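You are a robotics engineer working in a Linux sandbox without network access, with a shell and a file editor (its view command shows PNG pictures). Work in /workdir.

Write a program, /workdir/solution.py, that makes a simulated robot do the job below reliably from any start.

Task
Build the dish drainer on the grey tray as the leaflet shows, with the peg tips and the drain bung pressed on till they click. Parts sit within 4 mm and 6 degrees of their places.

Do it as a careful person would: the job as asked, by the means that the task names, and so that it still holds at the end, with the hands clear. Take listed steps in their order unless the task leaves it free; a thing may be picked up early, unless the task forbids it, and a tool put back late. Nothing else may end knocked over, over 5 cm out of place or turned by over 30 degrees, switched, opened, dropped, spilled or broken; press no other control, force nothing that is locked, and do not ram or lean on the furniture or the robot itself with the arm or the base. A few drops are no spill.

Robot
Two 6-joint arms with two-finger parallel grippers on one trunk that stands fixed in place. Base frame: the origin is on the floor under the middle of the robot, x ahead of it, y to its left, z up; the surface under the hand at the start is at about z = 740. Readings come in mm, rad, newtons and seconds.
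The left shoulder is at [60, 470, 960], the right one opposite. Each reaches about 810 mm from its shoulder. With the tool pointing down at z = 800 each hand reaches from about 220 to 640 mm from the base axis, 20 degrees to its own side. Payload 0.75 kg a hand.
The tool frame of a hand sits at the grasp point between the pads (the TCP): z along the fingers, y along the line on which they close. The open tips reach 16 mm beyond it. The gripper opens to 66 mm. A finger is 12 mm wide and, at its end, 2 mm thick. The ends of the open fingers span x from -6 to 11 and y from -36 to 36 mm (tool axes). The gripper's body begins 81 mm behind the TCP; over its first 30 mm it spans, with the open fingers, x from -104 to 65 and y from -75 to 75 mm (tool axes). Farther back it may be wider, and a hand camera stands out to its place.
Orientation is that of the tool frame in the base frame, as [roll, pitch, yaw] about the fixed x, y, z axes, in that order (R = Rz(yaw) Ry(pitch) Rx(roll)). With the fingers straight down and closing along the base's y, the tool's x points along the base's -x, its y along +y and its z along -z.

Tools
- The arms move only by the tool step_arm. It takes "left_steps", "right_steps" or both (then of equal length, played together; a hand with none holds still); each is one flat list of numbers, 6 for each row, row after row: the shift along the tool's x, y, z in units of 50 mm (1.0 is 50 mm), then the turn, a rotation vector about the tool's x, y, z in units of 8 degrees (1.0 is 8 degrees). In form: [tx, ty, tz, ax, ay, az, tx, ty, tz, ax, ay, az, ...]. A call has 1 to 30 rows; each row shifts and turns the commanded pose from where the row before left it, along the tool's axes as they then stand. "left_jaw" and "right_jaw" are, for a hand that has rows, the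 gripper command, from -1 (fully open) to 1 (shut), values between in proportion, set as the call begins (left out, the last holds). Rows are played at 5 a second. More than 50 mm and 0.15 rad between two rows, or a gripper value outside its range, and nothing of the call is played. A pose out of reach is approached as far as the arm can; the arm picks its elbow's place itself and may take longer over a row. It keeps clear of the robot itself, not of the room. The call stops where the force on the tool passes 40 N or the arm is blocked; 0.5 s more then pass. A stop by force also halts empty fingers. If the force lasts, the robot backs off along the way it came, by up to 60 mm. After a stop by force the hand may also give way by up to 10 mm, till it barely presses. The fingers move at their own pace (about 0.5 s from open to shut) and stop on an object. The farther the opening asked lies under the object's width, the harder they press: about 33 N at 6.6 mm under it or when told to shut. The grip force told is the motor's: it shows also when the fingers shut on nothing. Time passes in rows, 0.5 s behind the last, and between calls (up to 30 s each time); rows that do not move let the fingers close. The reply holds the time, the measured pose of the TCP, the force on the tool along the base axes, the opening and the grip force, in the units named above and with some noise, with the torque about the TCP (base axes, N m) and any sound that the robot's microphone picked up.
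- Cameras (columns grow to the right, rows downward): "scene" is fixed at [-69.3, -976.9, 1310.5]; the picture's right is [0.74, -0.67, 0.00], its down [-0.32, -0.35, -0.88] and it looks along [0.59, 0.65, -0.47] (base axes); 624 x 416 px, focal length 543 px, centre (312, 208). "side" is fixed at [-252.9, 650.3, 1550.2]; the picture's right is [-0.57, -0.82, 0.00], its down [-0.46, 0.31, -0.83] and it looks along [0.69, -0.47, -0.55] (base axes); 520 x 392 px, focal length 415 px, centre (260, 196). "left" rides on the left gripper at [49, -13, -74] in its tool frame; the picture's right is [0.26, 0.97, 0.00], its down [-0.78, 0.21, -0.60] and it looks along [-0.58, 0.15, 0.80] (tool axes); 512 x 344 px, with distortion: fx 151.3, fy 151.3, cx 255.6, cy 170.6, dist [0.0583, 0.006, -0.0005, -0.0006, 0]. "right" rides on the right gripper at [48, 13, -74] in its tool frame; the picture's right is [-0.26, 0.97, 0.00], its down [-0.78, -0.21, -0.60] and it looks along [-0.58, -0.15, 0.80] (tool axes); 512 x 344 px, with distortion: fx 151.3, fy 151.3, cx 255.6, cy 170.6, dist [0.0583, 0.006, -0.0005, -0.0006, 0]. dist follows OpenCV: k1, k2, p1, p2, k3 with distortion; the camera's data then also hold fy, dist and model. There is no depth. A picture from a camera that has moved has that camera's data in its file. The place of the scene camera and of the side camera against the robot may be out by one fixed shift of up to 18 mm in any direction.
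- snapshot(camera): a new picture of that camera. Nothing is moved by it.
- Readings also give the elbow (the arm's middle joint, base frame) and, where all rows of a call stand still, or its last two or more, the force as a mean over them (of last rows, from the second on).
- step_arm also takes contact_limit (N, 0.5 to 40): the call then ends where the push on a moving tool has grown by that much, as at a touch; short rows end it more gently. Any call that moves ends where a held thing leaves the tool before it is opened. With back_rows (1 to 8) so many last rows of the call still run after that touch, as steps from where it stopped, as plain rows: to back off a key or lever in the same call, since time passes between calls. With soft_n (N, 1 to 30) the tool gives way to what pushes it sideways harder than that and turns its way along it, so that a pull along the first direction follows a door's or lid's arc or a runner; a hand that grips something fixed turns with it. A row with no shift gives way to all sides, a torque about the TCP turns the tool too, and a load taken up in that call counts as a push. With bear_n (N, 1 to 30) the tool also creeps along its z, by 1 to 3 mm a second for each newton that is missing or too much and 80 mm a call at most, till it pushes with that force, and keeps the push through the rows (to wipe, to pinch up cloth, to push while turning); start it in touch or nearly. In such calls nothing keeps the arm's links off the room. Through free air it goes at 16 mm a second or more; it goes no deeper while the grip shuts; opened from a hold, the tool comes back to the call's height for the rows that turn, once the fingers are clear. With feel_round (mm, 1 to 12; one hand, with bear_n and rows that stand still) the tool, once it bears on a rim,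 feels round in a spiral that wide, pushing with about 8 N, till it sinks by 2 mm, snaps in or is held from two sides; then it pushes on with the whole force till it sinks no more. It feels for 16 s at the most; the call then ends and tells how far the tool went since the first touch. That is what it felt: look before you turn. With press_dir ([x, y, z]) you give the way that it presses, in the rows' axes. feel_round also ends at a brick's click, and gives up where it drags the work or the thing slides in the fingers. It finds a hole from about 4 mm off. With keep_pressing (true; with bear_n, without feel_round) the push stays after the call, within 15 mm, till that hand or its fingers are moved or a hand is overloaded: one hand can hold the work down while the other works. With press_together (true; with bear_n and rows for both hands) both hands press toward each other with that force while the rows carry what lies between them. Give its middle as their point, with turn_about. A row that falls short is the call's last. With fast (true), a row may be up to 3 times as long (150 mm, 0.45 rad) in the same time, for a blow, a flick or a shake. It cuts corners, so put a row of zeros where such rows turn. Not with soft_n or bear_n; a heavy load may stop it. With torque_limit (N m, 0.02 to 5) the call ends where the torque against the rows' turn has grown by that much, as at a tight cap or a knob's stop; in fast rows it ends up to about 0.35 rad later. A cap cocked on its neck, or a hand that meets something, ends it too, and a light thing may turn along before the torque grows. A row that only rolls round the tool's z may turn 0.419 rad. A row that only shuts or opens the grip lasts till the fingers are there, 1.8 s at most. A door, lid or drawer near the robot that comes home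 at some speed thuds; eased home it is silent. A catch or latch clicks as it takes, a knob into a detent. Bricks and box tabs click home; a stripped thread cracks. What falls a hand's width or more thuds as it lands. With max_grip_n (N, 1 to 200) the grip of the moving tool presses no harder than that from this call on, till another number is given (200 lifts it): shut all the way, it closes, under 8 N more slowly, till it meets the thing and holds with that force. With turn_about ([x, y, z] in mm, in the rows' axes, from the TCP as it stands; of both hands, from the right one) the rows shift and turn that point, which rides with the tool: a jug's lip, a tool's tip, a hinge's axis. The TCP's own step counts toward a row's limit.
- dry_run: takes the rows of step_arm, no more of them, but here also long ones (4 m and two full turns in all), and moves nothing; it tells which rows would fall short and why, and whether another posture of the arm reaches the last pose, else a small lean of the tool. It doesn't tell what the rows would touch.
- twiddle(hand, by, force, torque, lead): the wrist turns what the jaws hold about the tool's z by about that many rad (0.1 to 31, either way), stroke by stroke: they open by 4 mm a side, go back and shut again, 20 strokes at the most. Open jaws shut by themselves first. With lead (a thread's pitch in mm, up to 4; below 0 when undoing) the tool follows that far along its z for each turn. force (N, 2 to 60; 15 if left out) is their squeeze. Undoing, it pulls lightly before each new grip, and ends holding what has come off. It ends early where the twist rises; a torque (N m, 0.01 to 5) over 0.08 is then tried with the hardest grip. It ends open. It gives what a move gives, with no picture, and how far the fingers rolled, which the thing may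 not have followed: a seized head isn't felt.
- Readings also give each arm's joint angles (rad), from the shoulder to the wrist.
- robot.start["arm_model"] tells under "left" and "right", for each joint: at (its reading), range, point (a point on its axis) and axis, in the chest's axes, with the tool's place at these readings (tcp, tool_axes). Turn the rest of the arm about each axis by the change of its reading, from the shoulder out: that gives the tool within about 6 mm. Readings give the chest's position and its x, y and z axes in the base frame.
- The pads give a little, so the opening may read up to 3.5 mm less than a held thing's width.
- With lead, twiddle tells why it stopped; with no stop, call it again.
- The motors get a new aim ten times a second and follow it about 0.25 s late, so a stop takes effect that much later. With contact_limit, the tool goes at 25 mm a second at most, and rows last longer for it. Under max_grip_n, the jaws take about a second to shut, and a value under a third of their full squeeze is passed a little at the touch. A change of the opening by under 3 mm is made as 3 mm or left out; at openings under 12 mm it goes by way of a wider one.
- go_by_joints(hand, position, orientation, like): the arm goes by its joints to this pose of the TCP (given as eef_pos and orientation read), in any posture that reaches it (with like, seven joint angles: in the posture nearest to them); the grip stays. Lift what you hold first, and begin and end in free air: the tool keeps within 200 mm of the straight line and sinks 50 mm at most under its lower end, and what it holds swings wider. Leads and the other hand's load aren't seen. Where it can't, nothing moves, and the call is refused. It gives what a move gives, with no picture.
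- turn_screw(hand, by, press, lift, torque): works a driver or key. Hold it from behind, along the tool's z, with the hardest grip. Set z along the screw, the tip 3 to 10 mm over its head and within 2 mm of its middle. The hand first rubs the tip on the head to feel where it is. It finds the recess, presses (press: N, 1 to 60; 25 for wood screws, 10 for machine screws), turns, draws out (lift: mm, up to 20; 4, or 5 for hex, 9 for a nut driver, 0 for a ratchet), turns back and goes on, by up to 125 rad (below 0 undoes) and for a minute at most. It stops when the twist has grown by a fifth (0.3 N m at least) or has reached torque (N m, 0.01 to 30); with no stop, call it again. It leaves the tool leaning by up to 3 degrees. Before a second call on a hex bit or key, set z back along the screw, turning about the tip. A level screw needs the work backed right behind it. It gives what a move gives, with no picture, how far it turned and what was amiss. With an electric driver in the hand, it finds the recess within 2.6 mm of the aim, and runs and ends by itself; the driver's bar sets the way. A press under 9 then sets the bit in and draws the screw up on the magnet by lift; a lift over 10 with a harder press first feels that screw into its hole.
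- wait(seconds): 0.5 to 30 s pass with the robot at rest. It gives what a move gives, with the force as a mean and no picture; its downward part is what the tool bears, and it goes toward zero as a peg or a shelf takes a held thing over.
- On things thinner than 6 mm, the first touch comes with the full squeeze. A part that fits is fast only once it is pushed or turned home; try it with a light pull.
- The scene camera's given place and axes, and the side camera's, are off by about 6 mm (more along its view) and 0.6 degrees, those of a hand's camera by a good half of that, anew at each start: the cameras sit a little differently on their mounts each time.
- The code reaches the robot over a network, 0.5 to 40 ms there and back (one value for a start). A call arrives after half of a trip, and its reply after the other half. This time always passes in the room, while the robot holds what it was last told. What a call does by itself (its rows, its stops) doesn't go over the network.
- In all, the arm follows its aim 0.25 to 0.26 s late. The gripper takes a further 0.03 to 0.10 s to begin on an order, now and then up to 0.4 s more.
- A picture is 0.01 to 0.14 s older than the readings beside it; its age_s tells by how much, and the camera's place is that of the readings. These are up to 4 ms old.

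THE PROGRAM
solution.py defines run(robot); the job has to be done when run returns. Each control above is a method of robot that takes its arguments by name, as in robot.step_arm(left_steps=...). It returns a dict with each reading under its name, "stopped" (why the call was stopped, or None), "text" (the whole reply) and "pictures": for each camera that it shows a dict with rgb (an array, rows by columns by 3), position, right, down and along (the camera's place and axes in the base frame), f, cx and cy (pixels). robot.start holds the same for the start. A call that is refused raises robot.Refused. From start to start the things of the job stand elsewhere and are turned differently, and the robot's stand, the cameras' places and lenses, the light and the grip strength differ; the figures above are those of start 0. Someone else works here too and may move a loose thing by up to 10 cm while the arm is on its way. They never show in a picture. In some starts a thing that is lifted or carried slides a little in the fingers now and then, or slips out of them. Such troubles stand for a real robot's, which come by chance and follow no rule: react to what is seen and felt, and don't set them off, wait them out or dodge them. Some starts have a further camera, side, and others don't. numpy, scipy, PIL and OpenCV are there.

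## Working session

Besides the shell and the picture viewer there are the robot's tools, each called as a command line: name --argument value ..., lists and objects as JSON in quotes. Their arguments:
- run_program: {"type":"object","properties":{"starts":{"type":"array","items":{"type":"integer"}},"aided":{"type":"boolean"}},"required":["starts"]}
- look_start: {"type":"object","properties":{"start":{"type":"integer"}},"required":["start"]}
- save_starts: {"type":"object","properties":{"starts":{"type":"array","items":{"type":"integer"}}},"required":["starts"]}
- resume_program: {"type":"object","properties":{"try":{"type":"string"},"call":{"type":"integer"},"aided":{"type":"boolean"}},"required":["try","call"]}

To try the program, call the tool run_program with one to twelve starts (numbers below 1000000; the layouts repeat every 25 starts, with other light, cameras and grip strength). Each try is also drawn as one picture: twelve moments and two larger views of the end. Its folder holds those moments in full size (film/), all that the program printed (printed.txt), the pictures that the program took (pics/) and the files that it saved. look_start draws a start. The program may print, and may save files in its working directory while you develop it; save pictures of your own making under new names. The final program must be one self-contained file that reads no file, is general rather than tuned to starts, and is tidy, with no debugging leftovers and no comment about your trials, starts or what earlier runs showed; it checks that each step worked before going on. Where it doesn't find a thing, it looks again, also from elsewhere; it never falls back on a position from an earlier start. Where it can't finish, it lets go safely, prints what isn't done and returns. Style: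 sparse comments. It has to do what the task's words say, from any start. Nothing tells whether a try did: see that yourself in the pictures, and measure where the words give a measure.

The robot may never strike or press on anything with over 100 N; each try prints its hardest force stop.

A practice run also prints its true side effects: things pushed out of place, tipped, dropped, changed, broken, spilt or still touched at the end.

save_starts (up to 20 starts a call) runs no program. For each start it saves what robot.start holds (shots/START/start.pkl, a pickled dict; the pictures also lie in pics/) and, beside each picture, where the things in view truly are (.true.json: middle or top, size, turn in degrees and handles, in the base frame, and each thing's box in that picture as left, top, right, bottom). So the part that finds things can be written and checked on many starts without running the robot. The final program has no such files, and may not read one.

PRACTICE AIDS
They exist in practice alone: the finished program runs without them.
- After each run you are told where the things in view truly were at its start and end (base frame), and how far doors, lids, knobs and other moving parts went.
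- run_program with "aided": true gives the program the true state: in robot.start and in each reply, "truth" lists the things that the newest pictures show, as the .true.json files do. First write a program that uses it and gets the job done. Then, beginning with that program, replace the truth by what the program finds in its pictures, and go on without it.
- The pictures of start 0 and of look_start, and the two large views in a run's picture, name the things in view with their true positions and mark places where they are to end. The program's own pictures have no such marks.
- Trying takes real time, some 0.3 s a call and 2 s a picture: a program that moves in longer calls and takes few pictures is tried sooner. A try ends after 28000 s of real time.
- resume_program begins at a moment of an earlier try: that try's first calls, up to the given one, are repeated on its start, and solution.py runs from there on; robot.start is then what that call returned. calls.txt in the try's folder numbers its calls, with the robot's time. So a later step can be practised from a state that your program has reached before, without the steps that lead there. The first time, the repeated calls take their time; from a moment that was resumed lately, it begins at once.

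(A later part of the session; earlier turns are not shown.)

```bash
cd /workdir; wc -l dev/src/*; ls dev dev/exp runs
```

```text
    83 dev/src/a_math.py
   226 dev/src/b_shapes.py
   370 dev/src/c_vision.py
    79 dev/src/d_links.py
   100 dev/src/e_find.py
   172 dev/src/f_arm.py
    31 dev/src/g_solid.py
   187 dev/src/h_world.py
   244 dev/src/i_plan.py
   209 dev/src/j_moves.py
   387 dev/src/k_job.py
  2088 total
dev:
ba.py
ba2.py
ba3.py
build.py
c1.py
core0.py
ed.py
exp
f1.py
f2.py
f3.py
f4.py
f5.py
f6.py
fake.py
fitted.pkl
h1.py
h2.py
h3.py
h4.py
h5.py
k1.py
k2.py
k3.py
k4.py
k5.py
k6.py
kin0.py
lib.py
mon.sh
n.sh
notes.py
ov.py
ov2.py
p1.py
p2.py
p3.py
p4.py
p5.py
qs.py
r1.py
r2.py
r3.py
redo.py
replay.py
rp.py
s1.py
s2.py
show.py
src
t1.py
t2.py
t3.py
v
views.pkl
views2.pkl
z1.py
z2.py
z3.py
z4.py
z5.py
z6.py
z7.py

dev/exp:
e1.py
e2.py
e3.py
e4.py
id1.py
log.py
survey1.py

runs:
003_start0
004_start0
004_start3
004_start5
005_start0
005_start1
005_start2
005_start3
005_start5
005_start9
006_start0
006_start1
006_start10
006_start12
006_start13
006_start16
006_start17
006_start18
006_start19
006_start21
006_start24
006_start7
007_start0
007_start15
007_start5
008_start0
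008_start12
008_start14
008_start15
009_start0
009_start12
009_start18
010_start1
010_start12
010_start17
010_start18
010_start4
010_start6
010_start8
011_start27
011_start28
011_start29
011_start30
011_start32
011_start33
011_start35
011_start38
011_start42
011_start43
011_start44
011_start49
012_start51
012_start54
012_start60
012_start62
012_start67
012_start68
012_start71
012_start73
```

```bash
cd /workdir; cat dev/src/a_* dev/src/b_* dev/src/c_*
```

```text
"""Builds the dish drainer: rails, hoops, pegs, tips, bung, cup and strainer, in the leaflet's order.

The hand cameras are matched against models of the parts. One filter keeps the poses of all things
and the errors of both arms, so every grasp and fit is aimed by what the last picture showed.
Lengths are in mm and angles in rad.
"""
import contextlib
import copy
import functools
import itertools
from types import SimpleNamespace

import cv2
import numpy as np
from scipy.spatial import ConvexHull
from scipy.spatial.transform import Rotation

EX, EY, EZ = np.eye(3)
DEG = np.pi / 180
TABLE_Z, MAT_Z = 740.0, 750.0
inv = np.linalg.inv


def dot(a, b):
    return np.einsum('...i,...i->...', a, b)


def norm(v):
    return np.sqrt(dot(v, v))


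def unit(v):
    return v / np.maximum(norm(v), 1e-9)[..., None]


def cross(a, b):
    return a[..., [1, 2, 0]] * b[..., [2, 0, 1]] - a[..., [2, 0, 1]] * b[..., [1, 2, 0]]


def pose(p=(0, 0, 0), turn=(0, 0, 0)):
    """Poses from positions and rotation vectors, single or stacked."""
    p, turn = np.asarray(p, float), np.array(turn, float)
    T = np.zeros(max(p.shape[:-1], turn.shape[:-1]) + (4, 4))
    T[..., :3, :3] = cv2.Rodrigues(turn)[0] if turn.ndim == 1 else Rotation.from_rotvec(turn).as_matrix()
    T[..., :3, 3] = p
    T[..., 3, 3] = 1
    return T


def from_axes(p, *axes):
    T = pose(p)
    u, _, v = np.linalg.svd(np.column_stack(axes))
    T[:3, :3] = u @ v
    return T


def spin(turn, about=(0, 0, 0)):
    T = pose(about, turn)
    T[..., :3, 3] -= T[..., :3, :3] @ about
    return T


def rotvec(T):
    return Rotation.from_matrix(T[..., :3, :3]).as_rotvec()


def carry(T, points):
    return points @ np.swapaxes(T[..., :3, :3], -1, -2) + (T[..., None, :3, 3] if T.ndim > 2 else T[:3, 3])


def offset(a, b):
    """The shift and the turn that lead from pose a to pose b."""
    return b[:3, 3] - a[:3, 3], rotvec(b @ inv(a))


def blend(a, b, share):
    shift, turn = offset(a, b)
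    return pose(shift * share) @ spin(turn * share, a[:3, 3]) @ a


def screw(axes, through):
    """Twists (velocity at the origin, then spin) of unit turns about the axes, as columns."""
    return np.vstack([cross(through, axes).T, axes.T])
FULL = 2 * np.pi
ANY, BRIGHT, DARK, WARM, COOL, GREEN, RED, LIT = range(8)
TINTS = np.array([[0, 0, 0], [1, 1, 1], [-1, -1, -1], [3, 1, -4], [-1, -2, 3], [-3, 3, 0], [3, -3, 0]], np.float32) / 3


class Shape:
    """The edges of a thing that show in a picture, and the solids that hide what lies behind it.

    A mark is a point on an edge: place, direction, the two faces' normals, radius (on a rod's outline),
    length, and how the inside differs in colour across a crease and across the outline (LIT: the upper face is brighter).
    """

    def __init__(self, tint):
        self.tint, self.marks, self.rods = tint, np.zeros((0, 16)), np.zeros((0, 7))
        self.hulls, self.corners, self.probes = [], [], np.zeros((0, 4))

    @property
    def middle(self):
        return (self.probes[:, :3].min(0) + self.probes[:, :3].max(0)) / 2

    @property
    def size(self):
        return np.ptp(self.probes[:, :3], axis=0).max()

    def probe(self, a, b, radius, spacing):
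        """Balls along a line, by which the thing's distance from others is taken."""
        points = np.linspace(a, b, int(norm(b - a) / spacing) + 2)
        self.probes = np.unique(np.vstack([self.probes, np.c_[points, np.full(len(points), radius)].round(2)]), axis=0)

    def mark(self, points, along, face, other, radius, length, crease, outline):
        columns = [np.broadcast_to(v, points.shape) for v in (points, along, face, other)]
        rest = np.tile([radius, length, crease, self.tint if outline is None else outline], (len(points), 1))
        self.marks = np.vstack([self.marks, np.hstack(columns + [rest])])

    def line(self, a, b, face, other, count, crease=ANY, outline=None):
        a, b = np.array(a, float), np.array(b, float)
        along = unit(np.cross(face, other))
        share = (np.arange(count)[:, None] + 0.5) / count
        self.mark(a + (b - a) * share, along, face, other, 0, norm(b - a) / count, crease, outline)

    def ring(self, centre, radius, count, up=1, wall=1, crease=BRIGHT, outline=None, arc=(0, 2 * np.pi)):
        """A round edge of a face that looks up or down; its wall looks outward (1) or inward (-1)."""
        angle = arc[0] + (np.arange(count) + 0.5) / count * (arc[1] - arc[0])
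        out = np.c_[np.cos(angle), np.sin(angle), np.zeros(count)]
        other = out if wall > 0 else EZ * up
        self.mark(centre + radius * out, np.cross(EZ * up, out * wall), EZ * up, other, 0,
                  radius * (arc[1] - arc[0]) / count, crease, outline)

    def rod(self, a, b, radius, count, outline=None):
        a, b = np.array(a, float), np.array(b, float)
        self.rods = np.vstack([self.rods, np.r_[a, b, radius]])
        if radius < 6.5 and norm(b - a) > 8:
            self.probe(a + unit(b - a) * radius, b - unit(b - a) * radius, radius, 5)
        else:
            for angle in np.linspace(0, FULL, int(radius / 2) + 5, endpoint=False):
                out = radius * np.array([np.cos(angle), np.sin(angle), 0])
                self.probe(a + out, b + out, 0, 20)
        for side in (1, -1) if count else ():
            points = a + (b - a) * (np.arange(count)[:, None] + 0.5) / count
            self.mark(points, side * unit(b - a), 0, 0, radius, norm(b - a) / count, ANY, outline)

    def hull(self, corners, spacing=20):
        corners = np.array(corners, float)
        planes = np.unique(ConvexHull(corners).equations.round(4), axis=0)
        self.corners.append(corners)
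        self.hulls.append(planes)
        touching = np.abs(corners @ planes[:, :3].T + planes[:, 3]) < 0.05
        for i, j in itertools.combinations(range(len(corners)), 2):
            if (touching[i] & touching[j]).sum() > 1:
                self.probe(corners[i], corners[j], 0, spacing)

    def box(self, low, high, counts):
        self.hull(list(itertools.product(*zip(low, high))))
        for (i, j, k), si, sj in itertools.product(((2, 1, 0), (2, 0, 1), (0, 1, 2)), (0, 1), (0, 1)):
            a = np.array(low, float)
            a[i], a[j] = (low, high)[si][i], (low, high)[sj][j]
            b = a.copy()
            b[k] = high[k]
            self.line(a, b, np.eye(3)[i] * (2 * si - 1), np.eye(3)[j] * (2 * sj - 1), counts[k], LIT)

    def rounded(self, low, high, radius, z, counts, **style):
        (x0, y0), (x1, y1) = np.add(low, radius), np.subtract(high, radius)
        corners = np.array([(x1, y1, z), (x0, y1, z), (x0, y0, z), (x1, y0, z)], float)
        for i, out in enumerate((EY, -EX, -EY, EX)):
            self.ring(corners[i], radius, 4, arc=(i * np.pi / 2, (i + 1) * np.pi / 2), **style)
            self.line(corners[i] + out * radius, corners[(i + 1) % 4] + out * radius, EZ, out, counts[i % 2], **style)


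class D:
    floor, rim_z, rim_x, rim_y, rim_r = 5, 15, 160, 110, 17.4
    pin_r, pin_top, pin_z, pin_h = 4.2, 3, 17, 22
    hx, hy0, hy1, hp, py, pp = -36, -76, 20, 104, 80, 118
    ring_x, ring_y, ring_r, ring_ri, ring_z = 118, -58, 32.2, 28.7, 18
    boss_x, boss_y, boss_r, boss_ri, boss_z = 122, 28, 8, 4, 13.3
    pinhole, hole, peghole = 4.63, 3.2, 6.2
    ho_x0, ho_x1, ho_y, ho_z = -147.4, 64.8, 104, 22
    mat_x0, mat_x1, mat_y0, mat_y1 = -250.3, 77.5, -749, 129.5
    hoop_w, hoop_z, hoop_c, hoop_r = 48, 88, 23.3, 3
    peg_r, peg_top = 6, 5.2
    tip_r, tip_z, tip_r1, tip_r2, tip_ri, peg_h = 10, 11.4, 10, 8, 6.3, 117.3
    cup_ri, str_t, str_r, knob_r, knob_z, knob_z2 = 25, 4, 3.9, 8.1, 78.7, 87.6
    bung_r, bung_z, bung_r2, bung_h, bung_ri = 12, 11, 5.9, 21.2, 8.3
    fax, faz, fbx, fbz, ffx, ffy, fox, foy, fay = 4.7, 16.4, -4.7, 14.7, -29.4, 7.6, 16.8, 24.3, 2.3


def tray_shape():
    s = Shape(COOL)
    s.rounded((-D.rim_x, -D.rim_y), (D.rim_x, D.rim_y), D.rim_r, D.rim_z, (50, 34), crease=BRIGHT)
    s.hull(list(itertools.product((-156, 156), (-106, 106), (0, D.floor))))
    pins = [(D.hx + g * D.hp, y) for g in (-1, 1) for y in (D.hy0, D.hy1)] + [(g * D.pp, D.py) for g in (-1, 1)]
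    for x, y in pins:
        s.rod((x, y, D.floor), (x, y, D.pin_z), D.pin_r, 5, ANY)
        s.ring((x, y, D.pin_h), D.pin_top, 10, outline=BRIGHT)
    s.ring((D.ring_x, D.ring_y, D.ring_z), D.ring_r, 60, outline=BRIGHT)
    s.ring((D.ring_x, D.ring_y, D.ring_z), D.ring_ri, 56, wall=-1)
    s.ring((D.boss_x, D.boss_y, D.boss_z), D.boss_r, 20, outline=BRIGHT)
    s.ring((D.boss_x, D.boss_y, D.boss_z), D.boss_ri, 12, wall=-1)
    s.probes = np.vstack([s.probes, s.marks[:, :4] * [1, 1, 1, 0]])
    return s


def rail_shape(length, width, height, holes):
    s = Shape(WARM)
    s.box((-length / 2, -width / 2, 0), (length / 2, width / 2, height), (50, 5, 4))
    for x, radius in holes:
        s.ring((x, 0, height), radius, 14, wall=-1)
    return s


def bench_shape(mat, holder):
    """The green mat, the packing block on it, or both; from the middle of the hoops."""
    s = Shape(WARM)
    if mat:
        s.rounded((D.mat_x0, D.mat_y0), (D.mat_x1, D.mat_y1), 15, 0, (55, 145), crease=BRIGHT, outline=GREEN)
    if holder:
        s.box((D.ho_x0, -D.ho_y, 0), (D.ho_x1, D.ho_y, D.ho_z), (40, 40, 4))
    return s


def hoop_shape():
    s = Shape(ANY)
    bend = [(D.hoop_w - D.hoop_c * (1 - np.cos(a)), D.hoop_z - D.hoop_c * (1 - np.sin(a))) for a in np.linspace(0, np.pi / 2, 5)]
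    half = [(D.hoop_w, 0)] + bend
    path = half + [(-x, z) for x, z in half[::-1]]
    for (x0, z0), (x1, z1) in zip(path, path[1:]):
        s.rod((x0, 0, z0), (x1, 0, z1), D.hoop_r, 24 if np.hypot(x1 - x0, z1 - z0) > 20 else 4)
    for x in (-D.hoop_w, D.hoop_w):
        s.ring((x, 0, 0), D.hoop_r, 8, up=-1, crease=ANY)
    return s


def stack_shape(tint, *steps):
    """A round thing from its steps: bottom, top, and the radius at each of the two."""
    s = Shape(tint)
    for z0, z1, r0, r1 in steps:
        count, inner = int(r0 * 1.2) + 16, ANY if z0 else None
        s.rod((0, 0, z0), (0, 0, z1), (r0 + r1) / 2, int((z1 - z0) / 3) + 1, inner)
        s.ring((0, 0, z0), r0, count, up=-1, crease=LIT, outline=inner)
        s.ring((0, 0, z1), r1, count, crease=LIT, outline=inner)
    return s


def finger_shape(side):
    """From the pad's plane; it looks toward -y if side is 1."""
    s, flip = Shape(DARK), np.array([1, side, 1])
    tip, heel, back, knee = np.array([(D.fax, 0, D.faz), (D.fbx, 0, D.fbz), (D.ffx, D.ffy, -60), (D.fox, D.foy, -38)]) * flip
    thick = EY * side * D.fay
    s.hull([tip, heel, back, knee, tip + thick, heel + thick, flip * (18.7, 5.7, -40), flip * (-20, 25, -60)])
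    s.hull([flip * (x, y, z) for x, z in ((18.7, -39), (25, -44), (27.5, -51), (25, -58), (19.5, -61), (-19, -60)) for y in (6, 24)])
    s.hull([flip * c for c in itertools.product((-20, 19.5), (7, 25), (-81, -60))])
    for a, b, out, count in ((tip + thick, blend_points(tip + thick, knee, 0.55), EY * side + EX, 16), (tip, heel, EZ, 4),
                             (heel, blend_points(heel, back, 0.85), -EX - EY * side, 20)):
        eye = np.array([48, -side * 20, -74]) - a
        along = unit(b - a) * np.sign(np.cross(b - a, eye) @ out)
        s.mark(a + (b - a) * (np.arange(count)[:, None] + 0.5) / count, along, unit(eye), unit(eye), 0, norm(b - a) / count, DARK, DARK)
    return s


def blocks_shape(spacing, *blocks):
    s = Shape(ANY)
    for spans in blocks:
        s.hull(list(itertools.product(*spans)), spacing)
    return s


def room_shape():
    """The table, the mat and the leaflet, from the middle of the hoops."""
    s = blocks_shape(1e4, ((-330, 600), (-1200, 1200), (-60, TABLE_Z - MAT_Z)), ((D.mat_x0, D.mat_x1), (D.mat_y0, D.mat_y1), (-20, 0)))
    s.hull([(x, y, z) for x, z in ((115, -10), (400, -10), (255, 280), (400, 280)) for y in (-480, 50)], 1e4)
    return s


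def blend_points(a, b, share):
    return a + (b - a) * share


def make_shapes():
    cup = stack_shape(COOL, (0, 72, 28, 28))
    cup.ring((0, 0, 72), D.cup_ri, 40, wall=-1)
    tip = stack_shape(RED, (0, D.tip_z, D.tip_r, D.tip_r), (D.tip_z, 16, D.tip_r1, D.tip_r2))
    tip.ring((0, 0, 0), D.tip_ri, 20, up=-1, wall=-1)
    bung = stack_shape(DARK, (0, D.bung_z, D.bung_r, D.bung_r), (D.bung_z, D.bung_h, D.bung_r2, D.bung_r2))
    bung.ring((0, 0, 0), D.bung_ri, 20, up=-1, wall=-1)
    return {
        'bench': bench_shape(True, True), 'mat': bench_shape(True, False), 'holder': bench_shape(False, True),
        'tray': tray_shape(), 'hoop': hoop_shape(), 'cup': cup, 'tip': tip, 'bung': bung,
        'hoop rail': rail_shape(230, 22, 22, [(x, D.hole) for x in range(-85, 86, 34)] + [(x, D.pinhole) for x in (-D.hp, D.hp)]),
        'peg rail': rail_shape(260, 26, 24, [(x, D.peghole) for x in (-85, 0, 85)] + [(x, D.pinhole) for x in (-D.pp, D.pp)]),
        'peg': stack_shape(ANY, (0, D.peg_h, D.peg_r, D.peg_r)),
        'strainer': stack_shape(ANY, (0, D.str_t, 24, 24), (D.str_t, D.knob_z, D.str_r, D.str_r), (D.knob_z, D.knob_z2, D.knob_r, D.knob_r)),
        'finger+': finger_shape(1), 'finger-': finger_shape(-1), 'room': room_shape(),
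        'stand': blocks_shape(1e4, ((-200, 195), (-660, 660), (600, 840))),
        'forearm': blocks_shape(40, ((-42, 42), (-45, 45), (-30, 300))),
        'palm': blocks_shape(25, ((-36, 27), (-78, 78), (-120, -79)), ((-110, -30), (-28, 28), (-160, -100)),
                             ((20, 68), (-32, 32), (-100, -65)), ((-42, 42), (-45, 45), (-245, -120)))}


SHAPES = make_shapes()


def placed(kind, T, margin=0):
    return SimpleNamespace(T=T, shape=SHAPES[kind], margin=margin)


def hand_parts(opening, T=np.eye(4), margin=0):
    return [placed(kind, T @ pose(EY * side * opening / 2), margin) for kind, side in (('palm', 0), ('finger+', 1), ('finger-', -1))]
SWELL = 0.3  # pixels by which blur and light can make a thing look stouter or slimmer
USUAL = {'mat': 0.78, 'holder': 0.72, 'tray': 0.66, 'hoop rail': 0.78, 'peg rail': 0.78, 'hoop': 0.54, 'peg': 0.58,
         'tip': 0.72, 'bung': 0.6, 'cup': 0.7, 'strainer': 0.6, 'finger+': 0.8, 'finger-': 0.8}


def outline(marks, eye, up):
    """Where the marks lie as seen from the eye, their outward directions, their tints and if they face it."""
    points, along, radius = marks[:, :3], marks[:, 3:6], marks[:, 12]
    sight = eye[..., None, :] - points
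    grazing, across = 0.04 * norm(sight), sight - along * dot(sight, along)[..., None]
    first, second = (dot(sight, marks[:, k:k + 3]) > grazing for k in (6, 9))
    lean, across = np.minimum(radius / np.maximum(norm(across), 1e-6), 1)[..., None], unit(across)
    points = points + radius[:, None] * (across * lean + cross(along, across) * np.sqrt(1 - lean ** 2))
    along = np.where((first | (radius > 0))[..., None], along, -along)
    tint, light = np.where(first & second, marks[:, 14], marks[:, 15]).astype(int), up @ (marks[:, 6:9] - marks[:, 9:12]).T
    tint = np.where(tint == LIT, BRIGHT * (light > 0.4) + DARK * (light < -0.4), tint)
    return points, along, tint, first | second | ((radius > 0) & (lean[..., 0] < 0.85))
< truncated lines 327-390 >
...  self.size = np.array(self.rgb.shape[1::-1])
        self.fingers, self.blockers = [], []

    def frozen(self, ground=None):
        """The same picture, with the camera and the fingers fixed to the ground where they are now."""
        result = copy.copy(self)
        result.camera = Fixture(ground, self.camera.T) if ground else self.camera
        result.fingers = [placed(finger.kind, finger.T, finger.margin) for finger in self.fingers]
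        result.clear = np.zeros(self.rgb.shape[:2], np.uint8)
        result.clear[3:-3, 3:-3] = 1
        for finger in self.fingers:
            for corners in finger.shape.corners:
                points = carry(inv(self.camera.T) @ finger.T, (corners[:, None] + corners).reshape(-1, 3) / 2)
                outline_pixels = cv2.convexHull(self.project(points[points[:, 2] > 5]).clip(-999, 999).astype(np.int32))
                cv2.fillConvexPoly(result.clear, outline_pixels, 0)
        result.clear = cv2.erode(result.clear, np.ones((7, 7), np.uint8))
        return result

    def project(self, points):
        """Pixels of points given in the camera's frame."""
        depth = np.maximum(points[..., 2], 1e-3)
        x, y = np.clip(points[..., 0] / depth, -4, 4), np.clip(points[..., 1] / depth, -4, 4)
        r = x * x + y * y
        k1, k2, p1, p2, _ = self.lens.tolist()
        gain = 1 + r * (k1 + r * k2) + 2 * p1 * y + 2 * p2 * x
        (fx, fy), (cx, cy) = self.focal.tolist(), self.centre.tolist()
        return np.stack([(x * gain + p2 * r) * fx + cx, (y * gain + p1 * r) * fy + cy], -1)

    def contains(self, pixels):
        inside = (pixels > 2) & (pixels < self.size - 3)
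        return inside[..., 0] & inside[..., 1]

    def trace(self, marks, relative):
        """Marks of a thing at poses relative to the camera: points, pixels, outward normals, weights and tints."""
        eye = -dot(np.swapaxes(relative[..., :3, :3], -1, -2), relative[..., None, :3, 3])
        points, along, tint, facing = outline(marks, eye, self.camera.T[2, :3] @ relative[..., :3, :3])
        seen = carry(relative, points)
        pixels = self.project(seen)
        step = (self.project(carry(relative, points + along * 0.1)) - pixels) * 10
        weight = np.minimum(norm(step) * marks[:, 13] / 3, 1) * (facing & self.contains(pixels) & (seen[..., 2] > 8))
        return seen, pixels, unit(step)[..., ::-1] * [-1, 1], weight, tint

    def nearest_edges(self, pixels, normals, tint, spread):
        """For each mark: how far outward the likeliest edge lies, and its strength."""
        reach = np.ceil(2.5 * spread.max()) + 1
        steps = np.arange(-reach, reach + 0.1, 0.5)
        grid = pixels[:, None] + normals[:, None] * steps[:, None]
        sideways = (normals[:, ::-1] * [-0.9, 0.9])[:, None]
        profile = sum(cv2.remap(smoothed(self), (grid + k * sideways).astype(np.float32), None, cv2.INTER_CUBIC,
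                                borderMode=cv2.BORDER_REPLICATE) for k in (-1, 0, 1)) / 3
        change, steps = profile[:, 2:] - profile[:, :-2], steps[1:-1]
        size = norm(change)
        worth = edge_strength(change / (profile[:, 1:-1] + 40), tint[:, None])
        worth[:, 1:-1] *= (size[:, 1:-1] >= size[:, :-2]) & (size[:, 1:-1] > size[:, 2:])
        best = np.argmax((worth * np.exp(-0.5 * (steps / spread[:, None]) ** 2))[:, 1:-1], axis=1) + 1
        rows = np.arange(len(best))
        a, b, c = (size[rows, best + k] for k in (-1, 0, 1))
        return steps[best] + 0.25 * np.clip((a - c) / np.minimum(a - 2 * b + c, -1e-6), -1, 1), worth[rows, best]

    def response(self, pixels, normals, tint, blur):
        """Edge strength right at the pixels, in the picture blurred so far."""
        gx, gy = (cv2.remap(g, pixels.astype(np.float32), None, cv2.INTER_LINEAR) for g in slopes(self, blur))
        nx, ny = normals[..., :1].astype(np.float32), normals[..., 1:].astype(np.float32)
        across, along = gx * nx + gy * ny, gx * ny - gy * nx
        return edge_strength(across, tint) / (1 + 4 * dot(along, along) / (dot(across, across) + 1e-9))

    def votes(self, kind, T, shifts, blur):
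        """The summed edge strength of a thing at pose T, for each shift, and how much of it showed."""
        back, shape = inv(self.camera.T), SHAPES[kind]
        seen, pixels, normals, weight, tint = self.trace(shape.marks[::2], back @ T)
        shown = (weight > 0) & ~hidden(0 * EZ, seen, [placed(kind, back @ T, -0.3)])
        shown[shown] = self.clear[tuple(pixels[shown].astype(int).T[::-1])]
        if not shown.any():
            return np.zeros(len(shifts)), 0
        centre = carry(T, shape.middle)
        moves = self.project(carry(back, centre + shifts)) - self.project(carry(back, centre))
        return self.response(pixels[shown] + moves[:, None], normals[shown], tint[shown], blur) @ weight[shown], weight[shown].sum()


class Fixture:
    """A pose that goes with a frame and has no errors of its own."""

    def __init__(self, parent, T):
        self.parent, self.local, self.twists = parent, inv(parent.T) @ T, parent.twists

    @property
    def T(self):
        return self.parent.T @ self.local


class Frame:
    """A pose in a parent frame, with six error states in the map: shifts and turns about a pivot."""
    shape, margin = None, -0.3

    def __init__(self, chart, parent, local, sigma):
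        self.chart, self.states = chart, chart.allot(6)
        self.attach(parent, local, sigma)

    def attach(self, parent, local, sigma, pivot=None):
        self.parent, self.local = parent, local
        self.pivot = np.zeros(3) if pivot is None else carry(inv(local), np.asarray(pivot, float))
        self.chart.reset(self.states, sigma)

    @property
    def T(self):
        return self.local if self.parent is None else self.parent.T @ self.local

    def twists(self):
        """The frame's twist in the world for each state of the map."""
        if self.parent is None:
            result, axes = np.zeros((6, len(self.chart.cov))), np.eye(3)
        else:
            result, axes = self.parent.twists(), self.parent.T[:3, :3].T
        result[:3, self.states[:3]] = axes.T
        result[:, self.states[3:]] = screw(axes, carry(self.T, self.pivot))
        return result

    def correct(self, change):
        move = spin(change[3:], carry(self.local, self.pivot))
        move[:3, 3] += change[:3]
        self.local = move @ self.local

    def loosen(self, sigma):
        self.chart.cov[self.states, self.states] += np.square(sigma)


class Thing(Frame):
    def __init__(self, chart, kind, parent, local, sigma):
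        super().__init__(chart, parent, local, sigma)
        self.kind, self.shape = kind, SHAPES[kind]
        self.match = self.shown = 0
        self.lost = False
        chart.things.append(self)


class Chart:
    """The map: frames, their joint covariance, and how a picture corrects them."""

    def __init__(self):
        self.cov, self.owners, self.things = np.zeros((0, 0)), [], []
        self.random = np.random.default_rng(0)

    def allot(self, count):
        first = len(self.cov)
        self.cov = np.pad(self.cov, (0, count))
        return np.arange(first, first + count)

    def reset(self, states, sigma):
        self.cov[states, :] = self.cov[:, states] = 0
        self.cov[states, states] = np.square(sigma)

    def shift(self, change):
        for owner in self.owners + self.things:
            if change[owner.states].any():
                owner.correct(change[owner.states])

    def save(self):
        return self.cov.copy(), [(owner, dict(vars(owner))) for owner in self.owners + self.things]

    def restore(self, saved):
        self.cov = saved[0].copy()
        for owner, values in saved[1]:
            vars(owner).update(values)

    def register(self, view, things, good=0.85, least=0.62, tries=3):
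        """Fits things whose common place in the picture is unsure; keeps the best of some tries, if any will do."""
        before = best = self.save()
        for attempt in range(tries + 1):
            self.restore(before)
            self.fit(view, things, self.search(view, things, 700 * attempt) if attempt else None, (4, 3, 2, 1.5, 1.2, 1, 1))
            if quality(things) > least:
                best, least = self.save(), quality(things) + 0.02
            if least > good:
                break
        self.restore(best)
        return best is not before

    def relative_twists(self, view, thing):
        """How the thing moves in the camera's frame with each state."""
        back = inv(view.camera.T)
        adjoint = np.zeros((6, 6))
        adjoint[:3, :3] = adjoint[3:, 3:] = back[:3, :3]
        adjoint[:3, 3:] = cross(back[:3, 3], back[:3, :3].T).T
        return adjoint @ (thing.twists() - view.camera.twists())

    def visible(self, view, things):
        """For each thing, the marks that should show."""
        camera = view.camera.T
        traces = [view.trace(t.shape.marks, inv(camera) @ t.T) for t in things]
        points = np.vstack([tr[0][tr[3] > 0] for tr in traces])
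        owner = np.concatenate([np.full((tr[3] > 0).sum(), t.margin > 0) for t, tr in zip(things, traces)])
        covered = np.zeros(len(points), bool)
        solid = [t for t in self.things if t.margin < 0 and (t in things or not t.lost)]
        covered[~owner] = hidden(camera[:3, 3], carry(camera, points[~owner]), solid + view.fingers + view.blockers)
        covered[owner] = hidden(camera[:3, 3], carry(camera, points[owner]), solid)
        result, first = {}, 0
        for thing, tr in zip(things, traces):
            marks = thing.shape.marks[tr[3] > 0]
            result[thing], first = marks[~covered[first:first + len(marks)]], first + len(marks)
        return result

    def search(self, view, things, count=1200):
        """Moves the things together to where their edges agree best, as far as their uncertainty allows."""
        camera = inv(view.camera.T)
        traces = [view.trace(m, camera @ t.T) for t, m in self.visible(view, things).items()]
        seen, pixels, normals, weight, tint = (np.concatenate(x) for x in zip(*traces))
        if len(seen) < 12 or weight.sum() < 3:
            return
        pick = self.random.choice(len(seen), min(160, (weight > 0).sum()), replace=False, p=weight / weight.sum())
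        twists, middle = self.relative_twists(view, things[0]), seen[pick].mean(0)
        twists[:3] += cross(twists[3:].T, middle).T
        cov = twists @ self.cov @ twists.T + np.diag([1e-4] * 3 + [1e-9] * 3)
        root = np.linalg.cholesky(cov)

        def place(draws):
            moves = draws @ root.T
            return view.project(carry(np.float32(pose(moves[:, :3] + middle, moves[:, 3:])), np.float32(seen[pick] - middle)))

        draws = self.random.normal(size=(count, 6))
        spread = np.median(norm(place(draws[:30]) - pixels[pick]))
        for blur in (5, 3.5, 2.4, 1.6, 1.1, 0.8, 0.8):
            if blur > max(0.6 * spread, 1.1):
                continue
            at = place(draws)
            score = np.where(view.contains(at), view.response(at, normals[pick], tint[pick], blur), 0.25).mean(1)
            best = draws[np.argsort(0.004 * dot(draws, draws) - score)[:count // 40]]
            parents = best[self.random.integers(len(best), size=(2, count // 2))]
            draws = parents[0] + self.random.normal(size=(count // 2, 1)) * 0.25 * (parents[1] - parents[0])
            draws += self.random.normal(size=draws.shape) * self.random.uniform(0.2, 1.5, (len(draws), 1)) * min(blur / spread, 0.6)
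            draws[:len(best)] = best
        moved = self.cov @ twists.T @ np.linalg.solve(cov, root @ best[0])
        self.shift(moved)
        return moved

    def fit(self, view, things=None, moved=None, spreads=(2.5, 2, 1.5, 1.2, 1, 1), keep=True):
        """Corrects the map by the picture's edges. Each thing is told how much of it showed and matched."""
        things = self.things if things is None else things
        moved = np.zeros(len(self.cov)) if moved is None else moved
        for turn, spread in enumerate(spreads):
            if turn in (0, len(spreads) - 2):
                for thing in things:
                    thing.match = thing.shown = 0
                shown = {t: m for t, m in self.visible(view, things).items() if len(m) > 5}
                if not shown:
                    return
                twists = np.array([self.relative_twists(view, t) for t in shown])
                active = np.flatnonzero(twists.any(axis=(0, 1)))
                twists, size, cov = twists[..., active], len(active), self.cov[:, active]
            camera = inv(view.camera.T)
            traces = [view.trace(m, camera @ t.T) for t, m in shown.items()]
            seen, pixels, normals, weight, tint = (np.concatenate(x) for x in zip(*traces))
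            gap, strength = view.nearest_edges(pixels, normals, tint, np.full(len(pixels), spread))
            push = np.stack([dot(view.project(seen + e * 0.05) - pixels, normals) / 0.05 for e in np.eye(3)], 1)
            rows = np.hstack([push, cross(seen, push)])
            ends = np.cumsum([0] + [len(m) for m in shown.values()])
            change = np.zeros(len(moved))
            for _ in range(2):
                info, pull = np.zeros((size, size)), np.zeros(size)
                for thing, A, a, b in zip(shown, twists, ends, ends[1:]):
                    J, w = rows[a:b], weight[a:b]
                    miss = gap[a:b] - J @ (A @ change[active])
                    thing.shown, ways = w.sum(), w[:, None] * shown[thing][:, 3:6] ** 2
                    ways *= (ways.sum(0) + 3) ** -0.5
                    thing.match = (strength[a:b] * np.exp(-(miss / 0.9) ** 2)) @ ways.sum(1) / max(ways.sum(), 1e-6)
                    w = w * strength[a:b] / (1 + (miss / (0.7 * spread)) ** 2) ** 2 / 0.8 ** 2
                    weighted = (J - w @ J / (w.sum() + SWELL ** -2)).T * w
                    own = weighted @ J
                    slack = np.hstack([np.eye(6, 3) * 0.15, screw(np.eye(3), seen[a:b].mean(0)) * 0.001])
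                    damp = inv(np.eye(6) + own @ slack @ slack.T)
                    info += A.T @ (damp @ own) @ A
                    pull += A.T @ (damp @ weighted @ gap[a:b])
                shrink = np.eye(size) + info @ cov[active]
                change = cov @ np.linalg.solve(shrink, pull + info @ moved[active]) - moved
            self.shift(change)
            moved = moved + change
        if keep:
            drop = cov @ np.linalg.solve(shrink, info) @ cov.T
            self.cov = self.cov - (drop + drop.T) / 2


def moved_marks(marks, T):
    result = marks.copy()
    result[:, :3] = carry(T, marks[:, :3])
    result[:, 3:12] = (marks[:, 3:12].reshape(-1, 3, 3) @ T[:3, :3].T).reshape(-1, 9)
    return result


def quality(things):
    """How well the things matched, where 1 is usual."""
    return sum(t.match * t.shown / USUAL[t.kind] for t in things) / (sum(t.shown for t in things) + 3)
```

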